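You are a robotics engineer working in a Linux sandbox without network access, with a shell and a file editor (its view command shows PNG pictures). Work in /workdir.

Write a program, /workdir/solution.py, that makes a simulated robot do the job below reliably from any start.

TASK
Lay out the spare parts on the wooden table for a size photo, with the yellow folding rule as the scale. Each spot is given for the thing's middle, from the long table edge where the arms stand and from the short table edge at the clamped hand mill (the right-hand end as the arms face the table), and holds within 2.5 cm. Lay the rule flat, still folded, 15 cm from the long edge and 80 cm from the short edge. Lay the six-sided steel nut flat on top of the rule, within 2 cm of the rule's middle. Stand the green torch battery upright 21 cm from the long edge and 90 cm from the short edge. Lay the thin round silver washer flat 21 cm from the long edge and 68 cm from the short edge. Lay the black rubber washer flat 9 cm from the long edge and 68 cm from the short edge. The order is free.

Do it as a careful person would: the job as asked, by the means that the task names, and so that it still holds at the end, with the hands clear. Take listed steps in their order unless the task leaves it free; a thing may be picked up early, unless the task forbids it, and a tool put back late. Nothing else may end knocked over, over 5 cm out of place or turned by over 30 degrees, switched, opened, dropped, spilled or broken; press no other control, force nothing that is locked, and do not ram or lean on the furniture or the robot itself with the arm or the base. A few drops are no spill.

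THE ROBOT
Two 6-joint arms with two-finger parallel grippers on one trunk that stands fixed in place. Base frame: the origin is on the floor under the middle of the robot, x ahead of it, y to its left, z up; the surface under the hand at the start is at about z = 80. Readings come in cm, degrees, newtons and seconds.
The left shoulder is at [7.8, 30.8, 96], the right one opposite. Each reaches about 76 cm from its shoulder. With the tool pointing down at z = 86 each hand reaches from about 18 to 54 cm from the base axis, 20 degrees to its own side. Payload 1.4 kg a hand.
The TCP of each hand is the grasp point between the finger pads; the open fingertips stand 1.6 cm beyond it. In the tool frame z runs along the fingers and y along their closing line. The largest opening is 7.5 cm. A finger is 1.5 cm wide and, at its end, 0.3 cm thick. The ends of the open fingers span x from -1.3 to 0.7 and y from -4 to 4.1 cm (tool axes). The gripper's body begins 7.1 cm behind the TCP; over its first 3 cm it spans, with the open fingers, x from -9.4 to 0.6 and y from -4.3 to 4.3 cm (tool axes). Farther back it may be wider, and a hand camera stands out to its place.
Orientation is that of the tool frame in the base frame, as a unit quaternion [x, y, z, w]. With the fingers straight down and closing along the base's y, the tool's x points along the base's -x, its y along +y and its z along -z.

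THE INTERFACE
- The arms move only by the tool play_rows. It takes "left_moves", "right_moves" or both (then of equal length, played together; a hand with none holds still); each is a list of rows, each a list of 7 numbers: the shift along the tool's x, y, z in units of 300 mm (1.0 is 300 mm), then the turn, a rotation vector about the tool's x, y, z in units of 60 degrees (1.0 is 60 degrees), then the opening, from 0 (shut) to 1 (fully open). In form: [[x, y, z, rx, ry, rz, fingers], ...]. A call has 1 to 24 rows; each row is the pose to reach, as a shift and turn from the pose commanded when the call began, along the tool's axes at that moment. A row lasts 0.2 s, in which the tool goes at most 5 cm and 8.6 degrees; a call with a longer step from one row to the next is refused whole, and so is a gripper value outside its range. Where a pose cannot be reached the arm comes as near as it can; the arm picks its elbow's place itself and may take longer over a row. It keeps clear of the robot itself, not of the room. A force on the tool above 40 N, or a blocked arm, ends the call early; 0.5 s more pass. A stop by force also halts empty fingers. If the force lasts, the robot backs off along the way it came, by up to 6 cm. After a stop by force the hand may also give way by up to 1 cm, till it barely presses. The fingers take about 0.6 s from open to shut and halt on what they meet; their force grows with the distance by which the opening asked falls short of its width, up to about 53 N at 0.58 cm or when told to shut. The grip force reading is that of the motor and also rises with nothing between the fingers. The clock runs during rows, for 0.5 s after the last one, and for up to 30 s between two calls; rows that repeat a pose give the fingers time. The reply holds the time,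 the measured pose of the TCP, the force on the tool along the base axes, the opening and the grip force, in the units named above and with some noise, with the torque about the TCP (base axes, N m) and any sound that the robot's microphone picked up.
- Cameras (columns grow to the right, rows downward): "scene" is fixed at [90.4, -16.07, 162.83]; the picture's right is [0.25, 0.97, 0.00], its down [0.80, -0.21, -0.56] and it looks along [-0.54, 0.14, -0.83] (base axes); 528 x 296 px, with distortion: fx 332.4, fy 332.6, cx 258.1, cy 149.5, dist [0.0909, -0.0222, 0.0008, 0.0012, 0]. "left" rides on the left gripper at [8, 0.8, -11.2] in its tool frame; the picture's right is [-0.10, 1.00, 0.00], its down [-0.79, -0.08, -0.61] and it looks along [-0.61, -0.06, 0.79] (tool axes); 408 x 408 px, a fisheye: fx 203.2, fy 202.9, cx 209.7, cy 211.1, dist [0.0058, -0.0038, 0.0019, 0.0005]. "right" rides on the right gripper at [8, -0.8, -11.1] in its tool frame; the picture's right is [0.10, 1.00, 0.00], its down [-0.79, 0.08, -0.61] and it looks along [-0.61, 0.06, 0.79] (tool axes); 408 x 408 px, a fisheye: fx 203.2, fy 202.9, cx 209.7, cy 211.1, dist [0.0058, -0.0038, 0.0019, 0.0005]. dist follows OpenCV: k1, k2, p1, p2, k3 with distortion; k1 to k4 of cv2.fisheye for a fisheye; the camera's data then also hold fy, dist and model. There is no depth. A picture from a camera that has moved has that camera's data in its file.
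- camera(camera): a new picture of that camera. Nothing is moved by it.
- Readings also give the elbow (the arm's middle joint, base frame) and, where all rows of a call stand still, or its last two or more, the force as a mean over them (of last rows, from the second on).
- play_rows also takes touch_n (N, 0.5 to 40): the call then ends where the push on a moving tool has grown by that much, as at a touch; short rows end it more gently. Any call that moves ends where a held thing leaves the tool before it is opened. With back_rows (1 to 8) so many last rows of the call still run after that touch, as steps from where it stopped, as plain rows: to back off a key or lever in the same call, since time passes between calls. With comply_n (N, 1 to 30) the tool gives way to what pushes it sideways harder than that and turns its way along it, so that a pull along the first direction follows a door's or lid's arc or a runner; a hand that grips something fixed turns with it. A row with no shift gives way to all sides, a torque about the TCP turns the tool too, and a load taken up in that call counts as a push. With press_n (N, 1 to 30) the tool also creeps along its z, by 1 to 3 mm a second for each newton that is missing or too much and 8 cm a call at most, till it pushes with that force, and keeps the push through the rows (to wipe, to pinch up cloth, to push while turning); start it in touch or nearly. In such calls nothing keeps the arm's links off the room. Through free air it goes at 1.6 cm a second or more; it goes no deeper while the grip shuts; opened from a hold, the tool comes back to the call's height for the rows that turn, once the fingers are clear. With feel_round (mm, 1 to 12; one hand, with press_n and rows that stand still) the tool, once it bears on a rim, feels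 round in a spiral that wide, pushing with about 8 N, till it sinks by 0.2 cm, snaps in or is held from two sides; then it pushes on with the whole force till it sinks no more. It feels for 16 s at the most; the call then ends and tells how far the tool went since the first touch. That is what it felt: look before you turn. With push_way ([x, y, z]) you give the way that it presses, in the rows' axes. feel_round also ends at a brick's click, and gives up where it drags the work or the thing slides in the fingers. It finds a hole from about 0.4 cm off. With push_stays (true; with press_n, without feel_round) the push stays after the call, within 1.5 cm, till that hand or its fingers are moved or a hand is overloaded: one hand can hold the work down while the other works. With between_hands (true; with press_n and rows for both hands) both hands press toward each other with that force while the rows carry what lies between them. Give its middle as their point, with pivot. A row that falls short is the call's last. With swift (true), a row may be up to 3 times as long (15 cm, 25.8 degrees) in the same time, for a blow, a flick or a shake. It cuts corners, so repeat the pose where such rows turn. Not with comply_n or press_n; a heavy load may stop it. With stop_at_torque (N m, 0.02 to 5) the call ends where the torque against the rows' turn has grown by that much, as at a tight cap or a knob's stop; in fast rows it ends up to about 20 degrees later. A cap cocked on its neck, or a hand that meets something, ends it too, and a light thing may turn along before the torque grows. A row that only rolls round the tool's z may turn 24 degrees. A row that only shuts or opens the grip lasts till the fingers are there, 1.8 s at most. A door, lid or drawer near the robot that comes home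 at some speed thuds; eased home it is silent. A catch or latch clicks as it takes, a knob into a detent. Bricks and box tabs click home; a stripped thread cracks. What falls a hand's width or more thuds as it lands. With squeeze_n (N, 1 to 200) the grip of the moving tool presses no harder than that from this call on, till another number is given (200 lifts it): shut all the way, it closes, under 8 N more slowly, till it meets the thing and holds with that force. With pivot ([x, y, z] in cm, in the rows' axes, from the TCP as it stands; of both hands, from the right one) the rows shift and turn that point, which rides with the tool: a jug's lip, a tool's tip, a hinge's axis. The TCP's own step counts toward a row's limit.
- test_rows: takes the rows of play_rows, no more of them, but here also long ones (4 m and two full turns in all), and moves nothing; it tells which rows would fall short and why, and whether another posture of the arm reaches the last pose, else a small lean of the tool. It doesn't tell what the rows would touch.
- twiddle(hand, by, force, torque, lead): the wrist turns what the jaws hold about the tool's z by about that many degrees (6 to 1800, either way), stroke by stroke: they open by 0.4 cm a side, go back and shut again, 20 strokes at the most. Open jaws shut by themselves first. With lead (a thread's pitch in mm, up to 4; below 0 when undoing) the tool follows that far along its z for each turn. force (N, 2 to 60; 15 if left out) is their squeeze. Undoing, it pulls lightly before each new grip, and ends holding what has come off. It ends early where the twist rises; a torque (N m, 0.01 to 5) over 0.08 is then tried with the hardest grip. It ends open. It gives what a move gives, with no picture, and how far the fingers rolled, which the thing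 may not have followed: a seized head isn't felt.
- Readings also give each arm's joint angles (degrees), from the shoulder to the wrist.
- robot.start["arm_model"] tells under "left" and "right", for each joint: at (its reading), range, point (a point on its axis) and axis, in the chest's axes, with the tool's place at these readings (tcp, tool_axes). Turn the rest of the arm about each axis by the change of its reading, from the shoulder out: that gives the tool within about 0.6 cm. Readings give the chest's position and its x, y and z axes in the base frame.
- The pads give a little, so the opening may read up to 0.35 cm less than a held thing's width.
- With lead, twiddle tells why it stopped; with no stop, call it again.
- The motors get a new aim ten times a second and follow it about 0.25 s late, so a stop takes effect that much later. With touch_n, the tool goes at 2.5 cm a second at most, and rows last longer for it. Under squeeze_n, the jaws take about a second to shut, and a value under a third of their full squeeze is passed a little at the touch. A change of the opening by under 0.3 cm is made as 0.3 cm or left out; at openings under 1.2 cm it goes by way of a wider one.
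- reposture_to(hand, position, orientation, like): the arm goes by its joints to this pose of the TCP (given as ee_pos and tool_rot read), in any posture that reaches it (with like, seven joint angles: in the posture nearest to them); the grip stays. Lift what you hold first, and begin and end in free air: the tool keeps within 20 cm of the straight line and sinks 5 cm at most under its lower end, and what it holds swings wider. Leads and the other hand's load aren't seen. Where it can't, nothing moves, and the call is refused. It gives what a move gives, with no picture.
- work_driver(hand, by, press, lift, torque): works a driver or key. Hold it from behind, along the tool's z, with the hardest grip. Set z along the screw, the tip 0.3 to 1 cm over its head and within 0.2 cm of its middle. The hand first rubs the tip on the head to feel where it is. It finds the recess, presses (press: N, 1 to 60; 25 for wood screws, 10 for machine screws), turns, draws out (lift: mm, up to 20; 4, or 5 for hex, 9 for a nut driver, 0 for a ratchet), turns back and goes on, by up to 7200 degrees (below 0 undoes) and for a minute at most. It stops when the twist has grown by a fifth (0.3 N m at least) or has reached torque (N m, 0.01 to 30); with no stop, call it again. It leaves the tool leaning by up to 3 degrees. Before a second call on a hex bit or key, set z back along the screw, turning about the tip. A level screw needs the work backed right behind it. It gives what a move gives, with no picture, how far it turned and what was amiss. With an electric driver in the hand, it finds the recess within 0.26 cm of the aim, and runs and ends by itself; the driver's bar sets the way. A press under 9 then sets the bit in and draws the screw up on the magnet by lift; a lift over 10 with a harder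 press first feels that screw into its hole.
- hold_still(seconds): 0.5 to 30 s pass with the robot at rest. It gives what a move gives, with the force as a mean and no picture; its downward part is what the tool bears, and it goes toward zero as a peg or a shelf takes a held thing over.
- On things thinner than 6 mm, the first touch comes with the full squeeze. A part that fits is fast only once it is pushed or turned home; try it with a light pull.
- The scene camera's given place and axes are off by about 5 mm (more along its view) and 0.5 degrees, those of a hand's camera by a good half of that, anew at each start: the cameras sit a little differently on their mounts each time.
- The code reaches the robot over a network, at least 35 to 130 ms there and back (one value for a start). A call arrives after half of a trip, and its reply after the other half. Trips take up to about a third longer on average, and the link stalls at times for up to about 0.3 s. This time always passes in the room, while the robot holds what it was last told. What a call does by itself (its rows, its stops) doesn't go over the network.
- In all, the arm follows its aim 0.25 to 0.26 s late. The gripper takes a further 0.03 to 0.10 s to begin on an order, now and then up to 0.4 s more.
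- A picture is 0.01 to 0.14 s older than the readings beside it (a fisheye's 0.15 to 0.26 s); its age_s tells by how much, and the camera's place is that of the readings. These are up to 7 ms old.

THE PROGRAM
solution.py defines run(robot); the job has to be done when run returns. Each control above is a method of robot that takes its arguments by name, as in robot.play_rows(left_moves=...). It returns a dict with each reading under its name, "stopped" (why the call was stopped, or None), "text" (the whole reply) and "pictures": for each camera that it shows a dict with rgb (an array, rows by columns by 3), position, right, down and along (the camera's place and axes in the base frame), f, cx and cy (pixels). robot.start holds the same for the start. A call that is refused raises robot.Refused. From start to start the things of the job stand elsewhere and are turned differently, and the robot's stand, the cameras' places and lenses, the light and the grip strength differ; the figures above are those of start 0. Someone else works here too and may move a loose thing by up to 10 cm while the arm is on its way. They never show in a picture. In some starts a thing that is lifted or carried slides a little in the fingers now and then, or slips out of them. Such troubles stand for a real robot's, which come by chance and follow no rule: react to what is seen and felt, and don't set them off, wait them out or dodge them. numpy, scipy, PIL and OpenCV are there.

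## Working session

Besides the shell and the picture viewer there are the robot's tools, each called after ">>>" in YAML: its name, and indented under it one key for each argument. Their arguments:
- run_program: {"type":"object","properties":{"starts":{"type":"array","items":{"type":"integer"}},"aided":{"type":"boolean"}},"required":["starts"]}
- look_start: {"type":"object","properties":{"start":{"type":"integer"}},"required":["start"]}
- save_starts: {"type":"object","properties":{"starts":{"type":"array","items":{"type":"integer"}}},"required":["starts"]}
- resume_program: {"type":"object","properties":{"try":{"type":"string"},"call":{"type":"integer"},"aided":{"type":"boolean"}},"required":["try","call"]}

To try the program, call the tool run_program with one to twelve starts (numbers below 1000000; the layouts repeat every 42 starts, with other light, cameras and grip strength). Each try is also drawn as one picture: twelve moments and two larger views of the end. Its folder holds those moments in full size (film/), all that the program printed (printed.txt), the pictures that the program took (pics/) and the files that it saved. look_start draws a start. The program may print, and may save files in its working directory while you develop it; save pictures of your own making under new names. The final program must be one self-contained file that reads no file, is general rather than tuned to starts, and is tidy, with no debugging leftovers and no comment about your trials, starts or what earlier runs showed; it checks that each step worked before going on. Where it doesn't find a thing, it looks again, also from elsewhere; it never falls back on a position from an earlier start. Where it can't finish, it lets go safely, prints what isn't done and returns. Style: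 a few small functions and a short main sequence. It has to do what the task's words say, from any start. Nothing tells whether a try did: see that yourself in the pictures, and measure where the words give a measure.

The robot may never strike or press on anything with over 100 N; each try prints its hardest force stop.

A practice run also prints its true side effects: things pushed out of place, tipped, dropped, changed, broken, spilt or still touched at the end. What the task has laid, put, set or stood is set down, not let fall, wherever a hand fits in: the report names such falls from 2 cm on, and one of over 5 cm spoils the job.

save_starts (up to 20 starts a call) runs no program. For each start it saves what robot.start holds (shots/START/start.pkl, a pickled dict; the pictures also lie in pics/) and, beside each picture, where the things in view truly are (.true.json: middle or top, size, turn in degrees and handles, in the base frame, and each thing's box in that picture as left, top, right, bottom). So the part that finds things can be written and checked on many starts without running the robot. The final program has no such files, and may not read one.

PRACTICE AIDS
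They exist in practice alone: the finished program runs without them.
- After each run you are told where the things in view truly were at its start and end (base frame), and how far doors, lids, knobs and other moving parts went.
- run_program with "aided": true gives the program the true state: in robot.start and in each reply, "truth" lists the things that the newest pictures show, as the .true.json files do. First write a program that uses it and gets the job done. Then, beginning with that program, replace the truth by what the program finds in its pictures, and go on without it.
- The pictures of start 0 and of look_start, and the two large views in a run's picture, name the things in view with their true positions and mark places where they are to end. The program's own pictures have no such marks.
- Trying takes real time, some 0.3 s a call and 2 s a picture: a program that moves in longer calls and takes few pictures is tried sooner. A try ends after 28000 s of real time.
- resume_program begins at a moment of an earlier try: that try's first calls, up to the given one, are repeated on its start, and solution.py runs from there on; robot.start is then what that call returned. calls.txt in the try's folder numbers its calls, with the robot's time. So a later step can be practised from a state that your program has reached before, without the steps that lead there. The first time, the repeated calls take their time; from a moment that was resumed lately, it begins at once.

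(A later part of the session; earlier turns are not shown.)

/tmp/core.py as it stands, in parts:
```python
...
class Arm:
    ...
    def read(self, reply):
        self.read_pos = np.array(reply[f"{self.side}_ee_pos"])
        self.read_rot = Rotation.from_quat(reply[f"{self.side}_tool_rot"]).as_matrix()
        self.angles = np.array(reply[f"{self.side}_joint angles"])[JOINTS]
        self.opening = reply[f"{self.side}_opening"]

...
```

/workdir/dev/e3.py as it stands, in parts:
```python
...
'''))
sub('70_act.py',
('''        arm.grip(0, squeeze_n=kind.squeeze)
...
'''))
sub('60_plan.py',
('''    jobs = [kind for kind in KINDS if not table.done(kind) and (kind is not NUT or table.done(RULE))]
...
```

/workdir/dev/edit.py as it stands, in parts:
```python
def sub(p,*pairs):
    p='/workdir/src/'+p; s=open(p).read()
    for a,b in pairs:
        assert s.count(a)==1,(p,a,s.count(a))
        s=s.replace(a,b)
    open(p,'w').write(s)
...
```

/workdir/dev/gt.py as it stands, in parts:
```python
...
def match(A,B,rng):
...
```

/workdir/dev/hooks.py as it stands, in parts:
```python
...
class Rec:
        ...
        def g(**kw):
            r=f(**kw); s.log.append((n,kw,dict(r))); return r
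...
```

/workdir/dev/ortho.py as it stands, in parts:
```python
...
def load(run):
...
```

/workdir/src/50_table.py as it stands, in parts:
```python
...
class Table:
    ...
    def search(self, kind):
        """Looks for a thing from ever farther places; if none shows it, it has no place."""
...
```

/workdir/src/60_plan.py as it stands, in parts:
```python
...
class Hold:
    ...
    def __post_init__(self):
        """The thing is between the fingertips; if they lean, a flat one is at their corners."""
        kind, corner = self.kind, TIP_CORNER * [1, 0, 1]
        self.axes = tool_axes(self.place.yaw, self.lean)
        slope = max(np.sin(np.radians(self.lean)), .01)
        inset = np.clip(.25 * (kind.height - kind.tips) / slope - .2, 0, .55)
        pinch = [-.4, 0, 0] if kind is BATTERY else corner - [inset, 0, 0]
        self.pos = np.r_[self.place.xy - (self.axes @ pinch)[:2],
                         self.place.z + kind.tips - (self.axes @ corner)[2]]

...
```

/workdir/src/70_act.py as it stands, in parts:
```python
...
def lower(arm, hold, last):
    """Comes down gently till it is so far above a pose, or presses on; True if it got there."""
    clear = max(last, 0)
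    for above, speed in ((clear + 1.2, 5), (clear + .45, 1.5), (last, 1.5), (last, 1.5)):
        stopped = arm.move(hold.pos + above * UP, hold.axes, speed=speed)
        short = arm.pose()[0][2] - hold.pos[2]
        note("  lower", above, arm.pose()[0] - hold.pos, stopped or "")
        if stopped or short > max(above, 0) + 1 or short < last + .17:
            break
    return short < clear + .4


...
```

View /workdir/runs/031_start87/film.png

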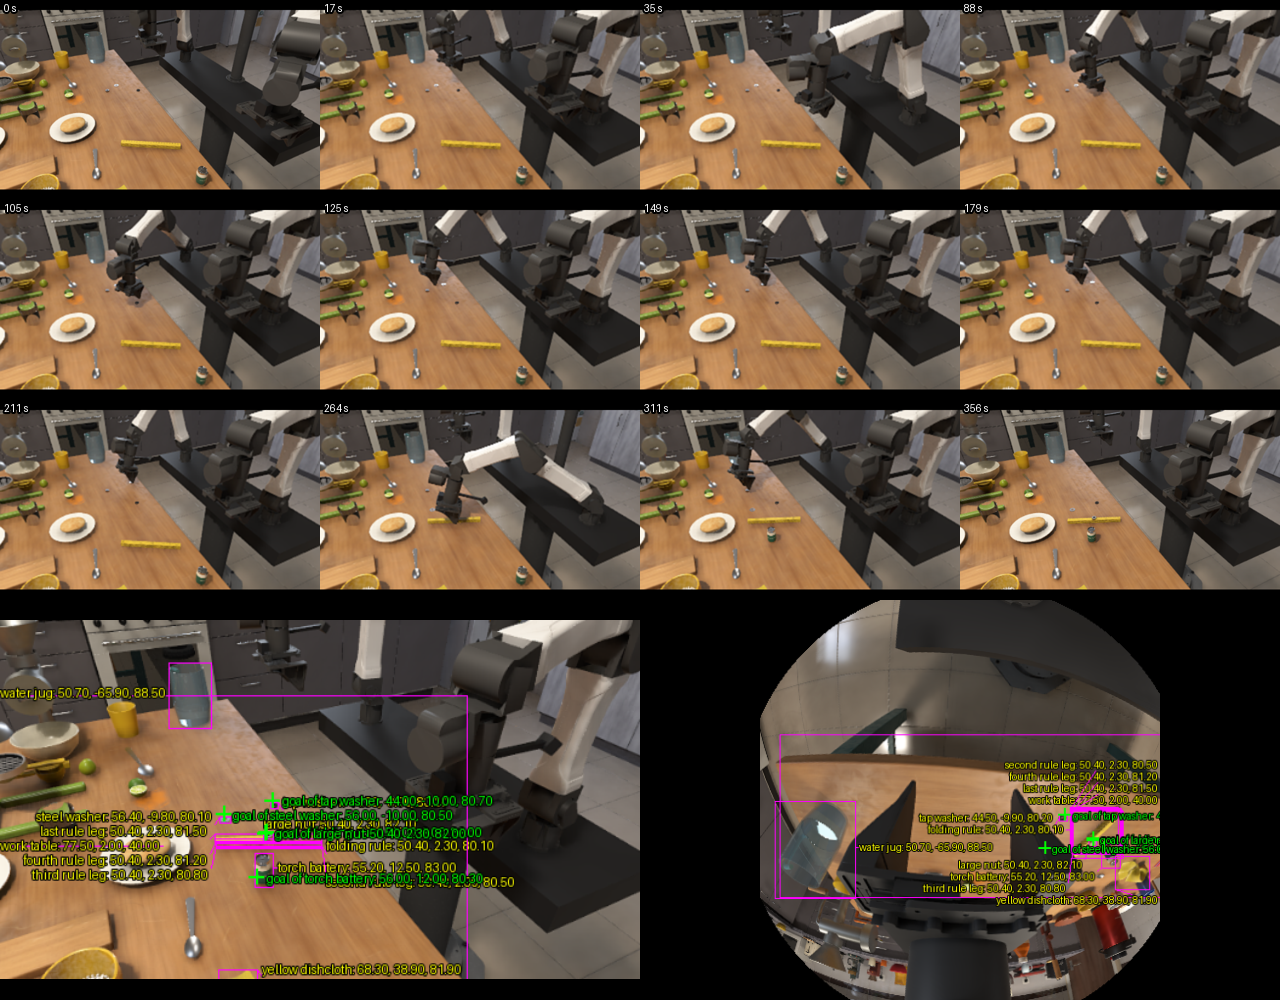

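```bash
cd /workdir/dev; for s in 85 87 89; do echo == $s; grep -n -A14 "TRANSFER.*silver" ../runs/031_start$s/notes.txt | cut -c1-210 | grep -v "carried"; done; cat track.py
```

```text
== 85
67:TRANSFER 132 silver washer right take [ 56.94 -35.12] -6 lean 16 9.0 put [ 51.26 -19.77] 13 4.0
68-confirm 135 silver washer [(array([ 56.97, -35.09]), 0, 2.0, 0.0)] [1.73 3.29 3.44 2.39 2.76 3.17 2.55 0.58]
69-confirm 138 silver washer [(array([ 56.94, -35.02]), 0, 1.71, 0.0)] [ 1.11  2.74  3.09  2.43  3.16  2.31 -1.49  0.8 ]
70-  lower 1.2 [-0.06 -0.21  1.26] 
71-  lower 0.45 [-0.05 -0.07  0.44] 
72-  lower -0.8 [-0.21 -0.1  -0.09] 
73-  lower -0.8 [-0.18 -0.08 -0.08] 
74-  gripped 0.0 [ 0.41 -0.17 -0.06]
75-  let go [  6.03 -15.46   0.12]
76-confirm 149 silver washer [(array([ 56.88, -35.01]), 0, -1.13, 0.0)] [-1.73 -0.43  0.13 -1.36 -0.97  0.2   0.28  0.46]
77-SEARCH silver washer [ 57.48 -35.21]
78-  pick silver washer [(82.7, 2, 55.0, -35.0), (-0.9, 1, 67.0, -63.0), (-3.6, 1, 67.0, -9.0)]
79-  found Place(xy=array([ 55.37, -34.81]), yaw=0.0, z=80.0, score=np.float32(1.8301443), spread=0.0) 2
80:TRANSFER 157 silver washer right take [ 55.37 -34.81] -6 lean 12 9.0 put [ 51.26 -19.77] 13 3.8
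81-confirm 159 silver washer [(array([ 55.2 , -34.84]), 0, 2.0, 0.0)] [1.64 3.32 3.29 2.32 2.45 3.06 2.45 0.31]
82-confirm 162 silver washer [(array([ 55.1 , -35.01]), 0, 1.41, 0.0)] [ 0.81  2.45  2.91  1.92  3.19  1.95 -2.49  0.92]
83-  lower 1.2 [-0.02 -0.01  1.08] 
84-  lower 0.45 [-0.1  -0.06  0.55] 
85-  lower -0.8 [-0.09 -0.06 -0.06] 
86-  lower -0.8 [-0.11  0.03 -0.08] 
87-  gripped 2.24 [ 0.11 -0.09 -0.05]
88-  lifted 1.5 2 2.24 
91-  lower 1.2 [0.07 0.02 1.28] 
92-  lower 0.45 [-0.19  0.05  0.35] 
93-  lower 0 [-0.1   0.06 -0.  ] 
94-  let go [-0.1   0.15 -0.  ]
== 87
27:TRANSFER 66 silver washer right take [ 48.55 -29.52] 1 lean 16 2.4 put [56.38 -9.74] 22 7.7
28-confirm 70 silver washer [(array([ 48.49, -29.55]), 0, 1.95, 0.0)] [1.35 3.32 3.09 2.28 2.54 2.94 3.07 0.51]
29-confirm 73 silver washer [(array([ 48.43, -29.58]), 0, 1.36, 0.0)] [ 0.76  2.76  2.98  2.29  2.98  2.19 -1.2   0.56]
30-  lower 1.2 [-0.04 -0.04  1.23] 
31-  lower 0.45 [-0.2  -0.05  0.35] 
32-  lower -0.8 [-0.48 -0.07 -0.17] 
33-  lower -0.8 [-0.22  0.   -0.13] 
34-  gripped 0.0 [ 0.42 -0.02 -0.15]
35-  let go [ -7.47 -19.91  -0.03]
36-confirm 84 silver washer [(array([ 49.08, -29.3 ]), 0, -1.95, 0.0)] [-2.55 -0.22  0.06 -1.52  2.77 -0.03  1.63  0.61]
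37-SEARCH silver washer [ 48.98 -29.6 ]
38-  pick silver washer [(26.2, 1, 45.0, -29.0), (-1.1, 1, 72.0, -53.0), (-1.8, 1, 71.0, -49.0)]
39-  found Place(xy=array([ 44.74, -29.05]), yaw=0.0, z=80.0, score=np.float64(1.398923756710803), spread=0.0) 2
40:TRANSFER 92 silver washer right take [ 44.74 -29.05] 1 lean 16 5.1 put [56.38 -9.74] 22 7.7
41-confirm 95 silver washer [(array([ 44.67, -29.05]), 0, 1.99, 0.0)] [1.39 3.18 3.12 2.13 2.41 2.93 3.17 0.43]
42-confirm 98 silver washer [(array([ 44.6 , -29.02]), 0, 1.46, 0.0)] [ 0.86  2.63  2.75  2.15  2.95  2.33 -1.12  0.62]
43-  lower 1.2 [-0.08  0.06  1.07] 
44-  lower 0.45 [-0.24 -0.05  0.21] 
45-  lower -0.8 [-0.36  0.01 -0.17] 
46-  lower -0.8 [-0.37  0.02 -0.17] 
47-  gripped 2.24 [-0.13 -0.04 -0.17]
48-  lifted 1.5 3 0.0 stopped in row 3 (right hand): the held thing left the tool; the commanded pose is now the measured one
49-  let go [-11.84 -19.27   1.57]
50-confirm 110 silver washer [(array([ 44.86, -28.92]), 0, 2.0, 0.0)] [1.4  3.14 3.08 2.09 2.49 2.93 2.72 0.47]
51:TRANSFER 111 silver washer right take [ 44.86 -28.92] 2 lean 16 5.0 put [56.38 -9.74] 22 7.7
52-confirm 113 silver washer [(array([ 44.8 , -28.95]), 0, 1.96, 0.0)] [1.36 3.17 3.02 2.06 2.39 3.03 3.24 0.53]
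53-confirm 116 silver washer [(array([ 44.73, -28.98]), 0, 1.45, 0.0)] [ 0.85  2.62  2.92  2.19  2.93  2.21 -1.26  0.64]
54-  lower 1.2 [-0.01  0.05  1.03] 
55-  lower 0.45 [-0.29 -0.    0.23] 
56-  lower -0.8 [-0.48 -0.   -0.17] 
57-  lower -0.8 [-0.27  0.06 -0.15] 
58-  gripped 0.0 [ 0.68  0.02 -0.12]
59-  let go [-10.93 -19.22  -0.05]
60-confirm 127 silver washer [(array([ 45.34, -28.66]), 0, -1.91, 0.0)] [-2.51 -0.12 -0.04 -1.71  2.49 -0.09  1.82  0.42]
61-SEARCH silver washer [ 45.54 -28.96]
62-  pick silver washer [(27.5, 1, 40.0, -29.0), (-1.3, 1, 72.0, -34.0), (-1.9, 1, 72.0, -49.0)]
63-  found Place(xy=array([ 39.84, -29.05]), yaw=0.0, z=80.0, score=np.float64(1.3887345867088834), spread=0.0) 2
64:TRANSFER 136 silver washer right take [ 39.84 -29.05] 2 lean 16 8.6 put [56.38 -9.74] 22 7.7
65-confirm 139 silver washer [(array([ 39.74, -28.98]), 0, 1.98, 0.0)] [1.38 3.26 3.22 2.26 2.26 3.02 3.43 0.63]
66-confirm 142 silver washer [(array([ 39.7 , -28.91]), 0, 1.59, 0.0)] [ 0.99  2.76  2.96  2.38  2.97  2.41 -0.52  0.37]
67-  lower 1.2 [-0.09 -0.04  1.15] 
68-  lower 0.45 [-0.19 -0.07  0.26] 
69-  lower -0.8 [-0.4  -0.03 -0.15] 
70-  lower -0.8 [-0.39 -0.02 -0.17] 
71-  gripped 2.23 [ 0.08 -0.   -0.17]
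72-  lifted 1.5 4 2.23 
77-  lower 1.2 [0.18 0.04 1.44] 
78-  lower 0.45 [-0.17 -0.07  0.25] 
== 89
26:TRANSFER 65 silver washer right take [ 33.89 -26.34] 7 lean 12 9.0 put [51.32 -9.61] 24 2.5
27-confirm 69 silver washer [(array([ 33.79, -26.27]), 0, 2.0, 0.0)] [2.34 3.35 3.48 2.11 2.02 4.1  3.97 0.21]
28-confirm 72 silver washer [(array([ 33.79, -26.21]), 0, 1.82, 0.0)] [ 1.22  2.08  2.74  1.64  2.67  2.13 -2.9   0.92]
29-  lower 1.2 [ 0.18 -0.01  1.32] 
30-  lower 0.45 [-0.27 -0.07  0.17] 
31-  lower -0.8 [-0.41 -0.07 -0.04] 
32-  lower -0.8 [-0.4  -0.05 -0.04] 
33-  gripped 2.2 [ 0.61  0.26 -0.03]
34-  lifted 1.5 4 2.2 
39-  lower 1.2 [-0.03  0.09  1.17] 
40-  lower 0.45 [-0.11 -0.15  0.39] 
--
48:TRANSFER 100 silver washer right take [52.58 -8.9 ] 24 lean 16 1.7 put [51.32 -9.61] 24 2.6
49-confirm 102 silver washer [(array([52.51, -8.97]), 0, 1.55, 0.0)] [ 2.7   4.23  3.7   2.38  0.95  4.08  5.18 -0.46]
50-confirm 105 silver washer [(array([52.54, -9.1 ]), 0, 2.0, 0.0)] [ 2.06  3.14  3.92  2.1   1.67  3.17 -0.82  0.57]
51-  lower 1.2 [0.   0.01 1.29] 
52-  lower 0.45 [-0.12 -0.01  0.47] 
53-  lower -0.8 [-0.25 -0.1   0.18] 
54-  lower -0.8 [-0.26  0.01  0.2 ] 
55-  gripped 0.0 [0.4  0.41 0.21]
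56-  let go [1.56 1.   0.24]
57-confirm 116 silver washer [(array([52.42, -9.27]), 0, -0.25, 0.0)] [-0.39  0.85  3.26 -0.85  0.99  0.17  0.89 -0.68]
58-SEARCH silver washer [53.05 -8.64]
59-  pick silver washer [(37.6, 2, 52.0, -10.0), (-2.2, 1, 69.0, -33.0), (-2.2, 1, 66.0, -33.0)]
60-  found Place(xy=array([51.72, -9.71]), yaw=0.0, z=80.0, score=np.float32(1.0079852), spread=0.0) 2
61-TRANSFER 124 folding rule left take [45.21 18.16] -30 lean 4 9.0 put [45.32  2.39] 0 7.0
62-confirm 128 folding rule [(array([44.87, 18.3 ]), 151, 2.17, 0.0)] 
"""track.py RUN name A B : true pose of a thing after each call"""
import sys,pickle,numpy as np
np.set_printoptions(suppress=True,precision=2,linewidth=200)
log=pickle.load(open(f'/workdir/runs/{sys.argv[1]}/log.pkl','rb'))
for i in range(int(sys.argv[3]),min(int(sys.argv[4])+1,len(log))):
    n,kw,r=log[i]
    s='left' if 'left_moves' in kw else 'right'
    T=[t for t in r.get('truth',[]) if sys.argv[2] in t['name']]
    print(i,n[:4],r.get('clock'),r.get(s+'_ee_pos') if n!='camera' else '',r.get(s+'_opening') if n!='camera' else '',[(t['centre'],t.get('yaw'),t.get('tilt')) if 'now' not in t else t['now'] for t in T])
```

```bash
cd /workdir/dev; cat > t_pinch.py <<'E'
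"""for each pinch: lean, offsets along the hand's heading before and after gripping"""
import sys,glob,re,numpy as np
np.set_printoptions(suppress=True,precision=2,linewidth=200)
def vec(s): return np.array([float(v) for v in re.search(r'\[([^\]]*)\]',s).group(1).split()])
rows=[]
for d in sorted(sum([glob.glob(f'/workdir/runs/{a}*') for a in sys.argv[2:]],[])):
    L=open(d+'/notes.txt').read().split('\n'); cur=None
    for i,l in enumerate(L):
        m=re.match(r'TRANSFER (\d+) (.*) (left|right) take (\[.*?\]) (-?\d+) lean (\d+)',l)
        if m: cur=m
        if l.startswith('SQUARE'): cur=None
        if l.startswith('  gripped') and cur and sys.argv[1] in cur.group(2):
            yaw=np.radians(int(cur.group(5))); h=np.array([np.cos(yaw),np.sin(yaw)]); xy=vec(cur.group(4))
            base=np.array([7.8,30.8 if cur.group(3)=='left' else -30.8]); b=xy-base
            a=vec(L[i-1]); g=vec(l)
            rows.append((int(cur.group(6)),d.split('/')[-1],cur.group(1),round(float(np.linalg.norm(b))),round(float(np.degrees(yaw-np.arctan2(b[1],b[0])))),round(a[:2]@h,2),round(g[:2]@h,2),round((g-a)[:2]@h,2),a[2],l.split()[1]))
for r in sorted(rows): print(*r,'MISS' if float(r[-1])<1 else '')
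E
python3 t_pinch.py silver 020 021 030 031
```

```text
0 020_start31 41 32 -2 -0.38 -0.21 0.17 -0.1 2.26 
0 020_start42 75 27 -1 -0.31 -0.18 0.13 -0.01 2.3 
0 020_start57 77 35 -1 -0.17 -0.02 0.15 -0.1 2.25 
0 021_start52 64 38 28 -0.23 -0.05 0.18 -0.04 2.2 
0 030_start63 158 25 -2 -0.31 -0.23 0.08 -0.06 2.3 
0 030_start65 67 41 -1 -0.04 0.09 0.13 -0.06 2.2 
0 030_start66 65 26 -32 -0.27 -0.2 0.07 -0.07 2.2 
0 030_start71 41 36 73 -0.2 -0.13 0.07 0.04 2.3 
0 030_start73 41 32 -3 -0.22 -0.11 0.11 0.04 2.23 
0 031_start84 65 27 -1 -0.23 -0.13 0.1 0.1 2.3 
0 031_start92 99 34 -1 -0.19 -0.09 0.09 -0.02 2.22 
0 031_start94 65 38 28 -0.19 -0.13 0.06 -0.02 2.27 
4 021_start58 41 29 -1 -0.28 -0.2 0.08 -0.04 2.27 
4 021_start59 77 37 0 -0.23 -0.13 0.1 -0.07 2.21 
4 030_start67 77 33 -3 -0.33 -0.24 0.1 0.03 2.23 
4 031_start90 66 41 -2 -0.16 0.01 0.17 0.02 2.21 
8 020_start49 41 36 -3 -0.2 -0.04 0.17 -0.04 2.2 
8 031_start91 41 36 -3 -0.49 -0.19 0.3 -0.11 2.23 
12 020_start46 65 39 -1 -0.32 -0.02 0.3 0.01 2.2 
12 021_start55 65 48 -1 -0.16 -0.0 0.16 0.13 2.28 
12 030_start60 66 46 -2 -0.18 0.12 0.3 0.08 2.24 
12 030_start62 106 44 -1 -0.14 0.09 0.23 -0.03 2.22 
12 030_start62 125 44 -1 -0.28 -0.03 0.25 -0.06 2.22 
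12 030_start62 78 42 -1 -0.26 0.02 0.29 -0.02 2.21 
12 030_start69 67 32 -1 -0.35 -0.21 0.14 0.01 2.21 
12 031_start85 157 48 -1 -0.11 0.12 0.23 -0.08 2.24 
12 031_start88 66 39 -1 -0.29 -0.01 0.28 0.02 2.23 
12 031_start89 65 26 -3 -0.4 0.64 1.04 -0.04 2.2 
16 020_start43 158 50 -1 -0.19 0.2 0.39 -0.03 2.27 
16 020_start44 135 41 -2 -0.15 0.75 0.9 0.03 0.0 MISS
16 020_start44 170 40 -2 -0.25 -0.05 0.2 0.02 2.18 
16 021_start61 64 45 -1 -0.29 0.19 0.48 -0.0 2.21 
16 021_start61 94 49 -1 -0.32 0.14 0.46 0.03 2.21 
16 030_start72 65 48 -1 -0.17 0.32 0.49 0.01 2.22 
16 031_start85 132 49 -1 -0.17 0.43 0.6 -0.08 0.0 MISS
16 031_start86 150 40 -2 -0.29 -0.03 0.26 -0.09 2.21 
16 031_start87 111 37 -1 -0.27 0.68 0.95 -0.15 0.0 MISS
16 031_start87 136 32 -1 -0.39 0.08 0.47 -0.17 2.23 
16 031_start87 66 41 -1 -0.22 0.42 0.64 -0.13 0.0 MISS
16 031_start87 92 37 -2 -0.37 -0.13 0.24 -0.17 2.24 
16 031_start89 100 50 -2 -0.23 0.53 0.77 0.2 0.0 MISS
20 020_start51 65 34 -2 -0.21 0.04 0.25 0.05 2.2 
20 031_start93 67 34 -2 -0.12 0.19 0.31 -0.02 2.23 
28 021_start53 64 48 -2 -0.23 0.39 0.62 0.0 2.2 
28 021_start54 65 38 -1 -0.41 0.36 0.77 0.01 2.18 
28 021_start56 65 40 -1 -0.23 0.22 0.45 0.14 2.2 
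28 031_start95 65 48 -2 -0.22 0.21 0.43 0.11 2.21 
```

```bash
cd /workdir/dev; python3 t_pinch.py rubber 030 031; python3 track.py 031_start87 "steel washer" 73 82;  python3 track.py 031_start87 "steel washer" 116 124
```

```text
0 030_start60 41 44 -2 -0.22 -0.08 0.14 0.03 1.67 
0 030_start62 41 38 -1 -0.24 -0.13 0.11 0.01 1.66 
0 030_start63 41 34 -2 -0.4 -0.16 0.24 -0.03 1.73 
0 030_start65 41 31 -1 -0.24 -0.13 0.12 -0.09 1.68 
0 030_start66 41 34 -3 -0.45 -0.3 0.15 0.03 1.7 
0 030_start67 41 39 -2 -0.18 -0.07 0.1 0.11 1.67 
0 030_start69 41 29 -16 -0.39 -0.32 0.08 0.02 1.73 
0 030_start71 156 46 -32 -0.16 0.06 0.22 -0.0 1.67 
0 030_start72 41 43 -2 -0.06 -0.01 0.05 0.09 1.72 
0 030_start73 63 36 -2 -0.22 -0.04 0.18 0.09 1.68 
0 031_start84 41 29 -2 -0.27 -0.15 0.12 0.13 1.68 
0 031_start85 41 36 0 -0.09 0.01 0.09 -0.05 1.67 
0 031_start87 41 34 -2 -0.46 -0.16 0.3 -0.08 1.69 
0 031_start88 41 30 -2 -0.36 -0.25 0.1 0.03 1.66 
0 031_start89 41 35 -3 -0.12 -0.03 0.09 0.14 1.65 
0 031_start90 41 45 -2 -0.27 -0.13 0.14 -0.06 1.65 
0 031_start91 66 33 -33 -0.33 -0.19 0.14 -0.05 1.7 
0 031_start92 76 36 13 -0.28 -0.14 0.14 -0.05 1.66 
0 031_start93 41 47 -76 0.09 0.12 0.03 0.06 1.68 
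0 031_start94 41 29 -3 -0.4 -0.27 0.13 0.04 1.69 
0 031_start95 41 42 -2 -0.11 -0.06 0.05 0.21 1.68 
8 031_start86 183 49 -2 -0.23 -0.04 0.19 0.01 1.66 
73 came None   [([48.4, -29.6, 80.1], -55.0, 0)]
74 play 116.2 [48.34, -29.61, 83.25] 5.1 [([48.4, -29.6, 80.1], -55.0, 0)]
75 play 117.7 [48.18, -29.62, 82.36] 5.1 [([48.4, -29.6, 80.1], -55.0, 0)]
76 play 119.4 [47.9, -29.64, 81.83] 5.1 [([48.4, -29.6, 80.1], -55.0, 0)]
77 play 120.8 [48.16, -29.56, 81.88] 5.1 [([48.4, -29.6, 80.1], -55.0, 0)]
78 play 124.6 [48.78, -29.58, 81.89] 0.0 [([44.6, -29.0, 80.1], 164.0, 0)]
79 play 125.7 [48.79, -29.58, 81.89] 0.0 [([44.6, -29.0, 80.1], 164.0, 0)]
80 play 126.9 [48.8, -29.66, 82.0] 0.0 [([44.6, -29.0, 80.1], 164.0, 0)]
81 play 128.3 [48.84, -29.58, 82.01] 5.07 [([44.6, -29.0, 80.1], 164.0, 0)]
82 play 129.8 [48.75, -29.56, 85.3] 5.07 [([44.6, -29.0, 80.1], 164.0, 0)]
116 came None   [([44.7, -29.0, 80.1], 165.0, 0)]
117 play 170.3 [44.66, -28.92, 83.05] 5.12 [([44.7, -29.0, 80.1], 165.0, 0)]
118 play 171.6 [44.38, -28.97, 82.24] 5.12 [([44.7, -29.0, 80.1], 165.0, 0)]
119 play 173.2 [44.19, -28.97, 81.84] 5.12 [([44.7, -29.0, 80.1], 165.0, 0)]
120 play 174.8 [44.4, -28.91, 81.86] 5.11 [([44.7, -29.0, 80.1], 165.0, 0)]
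121 play 178.6 [45.33, -28.94, 81.93] 0.0 [([39.7, -29.0, 80.1], -105.0, 0)]
122 play 179.6 [45.34, -28.94, 81.93] 0.0 [([39.7, -29.0, 80.1], -105.0, 0)]
123 play 180.8 [45.37, -28.9, 81.97] 0.0 [([39.7, -29.0, 80.1], -105.0, 0)]
124 play 182.3 [45.38, -28.9, 82.0] 5.11 [([39.7, -29.0, 80.1], -105.0, 0)]
```

```bash
cd /workdir/dev; cat > t_aim.py <<'E'
"""for each flat pinch: aim relative to the reading before closing, and the slide while closing"""
import sys,glob,pickle,numpy as np
from scipy.spatial.transform import Rotation as R
np.set_printoptions(suppress=True,precision=2,linewidth=200)
out=[]
for d in sorted(sum([glob.glob(f'/workdir/runs/{a}*') for a in sys.argv[1:]],[])):
    log=pickle.load(open(d+'/log.pkl','rb')); aim={}; hist=[]
    for s in('left','right'): aim[s]=(np.array(log[0][2][s+'_ee_pos']),R.from_quat(log[0][2][s+'_tool_rot']).as_matrix())
    prev=None; allt={}
    for i,(n,kw,r) in enumerate(log):
        allt0=dict(allt); allt.update({t['name']:t for t in r.get('truth',[])})
        if n=='reposture_to': aim[kw['hand']]=(np.array(kw['position']),R.from_quat(kw['orientation']).as_matrix())
        if n=='play_rows':
            s='left' if 'left_moves' in kw else 'right'; row=np.array(kw[s+'_moves'][-1]); p,Q=aim[s]
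            aim[s]=(p+Q@row[:3]*30,Q@R.from_rotvec(row[3:6]*60,degrees=True).as_matrix())
            pos=np.array(r[s+'_ee_pos']); T=R.from_quat(r[s+'_tool_rot']).as_matrix()
            if 'squeeze_n' in kw and 'squeeze_n' not in prev[0]:
                k=min((k for k in('steel washer','tap washer','folding rule','large nut','torch battery') if k in allt0),key=lambda k:np.linalg.norm(np.array(allt0[k]['centre'])[:2]-prev[1][:2]))
                h=-T[:,0]; h[2]=0; h/=np.linalg.norm(h); lean=np.degrees(np.arcsin(T[:,2]@h))
                tip=lambda p,Q:p+Q@[.62,0,1.6]
                a,b,c=tip(*aim[s]),tip(prev[1],prev[2]),tip(pos,T)
                a1=tip(*hist[-2][0]); b1=tip(*hist[-2][1])
                out.append((k,round(lean),d.split('/')[-1],i,*np.round([(a-b)@h,(a-b)[2],(a1-b)@h,(a1-b)[2],(b-b1)@h,(c-b)@h,(np.array(allt[k]['centre'])-allt0[k]['centre'])@h],2),r[s+'_opening'],np.round(prev[3],0)))
            prev=(kw,pos,T,np.array(r[s+'_wrist_force'])); hist.append((aim[s],(pos,T)))
            if r.get('stopped'):
                for t in aim: aim[t]=(np.array(r[t+'_ee_pos']),R.from_quat(r[t+'_tool_rot']).as_matrix())
print('lean run call | aim out, aim z | first aim out, z | second press moved | slide | thing moved | opening')
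for o in sorted(out,key=lambda o:o[:4]):
    if o[0]=='steel washer': print(*o[1:])
E
python3 t_aim.py 020 021 030 031
```

```text
lean run call | aim out, aim z | first aim out, z | second press moved | slide | thing moved | opening
-4 020_start42 87 -0.16 -1.29 -0.16 -1.29 0.01 0.13 0.0 2.3 [-3.  0.  8.]
-4 031_start84 77 -0.24 -1.39 -0.24 -1.39 -0.01 0.1 0.0 2.3 [-0.  1.  9.]
-1 030_start71 53 0.05 -1.46 0.03 -1.46 -0.08 0.08 0.08 2.28 [-0. -1.  6.]
0 020_start57 88 0.19 -1.07 -0.28 -1.28 0.03 0.15 0.1 2.25 [-6.  1.  5.]
2 021_start52 76 -0.06 -1.33 -0.19 -1.4 -0.01 0.18 0.28 2.2 [-4.  1.  5.]
2 030_start63 170 -0.17 -1.19 -0.17 -1.19 -0.01 0.07 0.0 2.3 [-2.  0.  8.]
2 030_start66 77 -0.16 -1.19 -0.16 -1.19 0.0 0.1 0.03 2.2 [ 2. -1. 10.]
2 031_start94 77 -0.18 -1.42 -0.2 -1.42 0.06 0.06 0.0 2.27 [-3. -0.  6.]
3 020_start31 53 0.21 -1.12 -0.08 -1.24 0.01 0.17 0.04 2.26 [-4. -1.  6.]
3 030_start65 79 -0.08 -1.26 -0.38 -1.43 0.04 0.12 0.2 2.2 [ 2. -2.  5.]
3 030_start73 53 -0.24 -1.38 -0.24 -1.38 -0.01 0.11 0.22 2.23 [-1. -1.  8.]
4 031_start90 78 -0.05 -1.38 -0.26 -1.5 0.01 0.18 0.36 2.21 [-2. -1.  5.]
4 031_start92 111 -0.28 -1.35 -0.28 -1.35 0.0 0.09 0.0 2.22 [-0.  1.  7.]
5 021_start58 53 -0.2 -1.27 -0.2 -1.27 -0.01 0.09 0.0 2.27 [-2.  0.  8.]
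5 021_start59 89 -0.14 -1.32 -0.21 -1.36 -0.0 0.11 0.0 2.21 [-3. -0.  6.]
8 030_start67 88 -0.11 -1.38 -0.12 -1.38 -0.0 0.1 0.36 2.2 [-1. -1.  9.]
8 031_start91 53 0.51 -1.06 0.04 -1.31 0.02 0.29 0.02 2.23 [-3. -1.  5.]
9 020_start46 77 0.26 -1.27 -0.13 -1.48 0.02 0.31 -0.3 2.2 [-5.  0.  6.]
9 020_start49 53 -0.04 -1.27 -0.26 -1.38 0.0 0.17 0.27 2.2 [-1. -2.  7.]
9 031_start88 78 -0.16 -1.49 -0.16 -1.49 0.01 0.28 0.2 2.21 [-0.  1.  7.]
10 021_start55 77 -0.22 -1.73 -0.22 -1.73 0.01 0.16 0.0 2.28 [8. 1. 5.]
10 031_start85 167 -0.12 -1.1 -0.26 -1.49 -0.02 0.23 0.01 2.21 [-3.  0.  4.]
11 030_start62 135 -0.13 -1.48 -0.13 -1.48 -0.01 0.24 -0.0 2.21 [-1. -0.  7.]
11 031_start89 77 0.03 -1.22 -0.09 -1.27 0.01 1.1 1.02 2.2 [-2. -2. 13.]
12 030_start62 89 -0.17 -1.49 -0.17 -1.49 -0.0 0.3 0.3 2.21 [ 2. -0.  7.]
12 030_start62 117 -0.1 -1.38 -0.28 -1.51 0.01 0.23 0.09 2.21 [-7. -0.  4.]
14 020_start43 170 -0.07 -1.5 -0.18 -1.6 0.01 0.41 0.01 2.27 [ 1. -0.  4.]
14 030_start69 79 -0.12 -1.38 -0.12 -1.38 -0.01 0.14 0.1 2.21 [-2.  0.  9.]
15 021_start61 76 0.04 -1.44 -0.13 -1.56 0.01 0.52 0.0 2.21 [1. 1. 6.]
15 021_start61 105 -0.05 -1.65 -0.05 -1.65 -0.0 0.5 0.41 2.21 [-5. -2.  5.]
15 030_start60 78 -0.24 -1.65 -0.24 -1.65 -0.0 0.32 -0.01 2.24 [-0. -1.  6.]
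15 031_start85 143 0.23 -1.18 -0.2 -1.54 0.03 0.64 -1.81 0.0 [-2. -0.  4.]
15 031_start89 110 0.5 -1.27 -0.14 -1.81 0.03 0.8 -0.76 0.0 [-5. -2.  4.]
16 030_start72 77 0.05 -1.39 -0.24 -1.6 -0.01 0.51 0.0 2.22 [-6. -1.  4.]
17 020_start44 182 -0.2 -1.49 -0.2 -1.49 0.0 0.21 0.3 2.18 [-3. -2.  8.]
17 031_start86 162 -0.01 -1.3 -0.16 -1.39 0.0 0.26 0.26 2.2 [-4. -0.  7.]
19 020_start44 147 0.33 -1.11 -0.31 -1.51 0.13 0.94 -0.7 0.0 [-8. -3.  6.]
19 031_start87 103 -0.09 -1.27 -0.09 -1.27 -0.01 0.25 0.0 2.25 [-0. -1.  9.]
19 031_start87 147 -0.07 -1.19 -0.07 -1.19 0.0 0.31 0.1 2.18 [-1. -1. 10.]
20 020_start51 77 -0.27 -1.46 -0.27 -1.46 -0.0 0.27 -0.0 2.2 [-4.  1. 10.]
20 031_start87 78 0.23 -1.06 -0.24 -1.37 0.28 0.66 -3.77 0.0 [-1. -1.  6.]
20 031_start87 121 0.65 -0.78 -0.16 -1.27 0.2 0.99 -4.99 0.0 [ 2. -1.  6.]
20 031_start93 79 -0.37 -1.38 -0.37 -1.38 0.0 0.28 0.0 2.21 [ 0.  1. 10.]
27 021_start54 77 0.12 -1.34 -0.07 -1.46 0.0 0.83 0.4 2.18 [-2. -0. 10.]
28 021_start56 77 -0.26 -1.63 -0.27 -1.63 0.01 0.48 0.4 2.2 [-5.  0. 11.]
29 021_start53 76 0.22 -1.26 -0.07 -1.5 0.02 0.67 0.12 2.2 [-5. -0.  5.]
29 031_start95 77 -0.21 -1.73 -0.21 -1.73 0.01 0.48 0.22 2.21 [2. 0. 7.]
```

```bash
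cd /workdir/dev; rm -rf src_031; cp -r ../src src_031; python3 - <<'E'
from edit import *
sub('70_act.py',('''    clear = max(last, 0)
    for above, speed in ((clear + 1.2, 5), (clear + .45, 1.5), (last, 1.5), (last, 1.5)):
''','''    clear = max(last, 0)
    steps = [(clear + 1.2, 5), (clear + .45, 1.5), (last, 1.5)]
    if last >= 0:       # in free air a second go makes up for friction; in touch it would skid
        steps.append((last, 1.5))
    for above, speed in steps:
'''))
sub('60_plan.py',('''        pinch = [-.4, 0, 0]''','''        if not kind.tips:       # leaning tips creep outward as they close over the wood
            inset += .012 * self.lean
        pinch = [-.4, 0, 0]'''))
E
sh build.sh; python3 -m py_compile ../solution.py && echo ok
```

```text
ok
```

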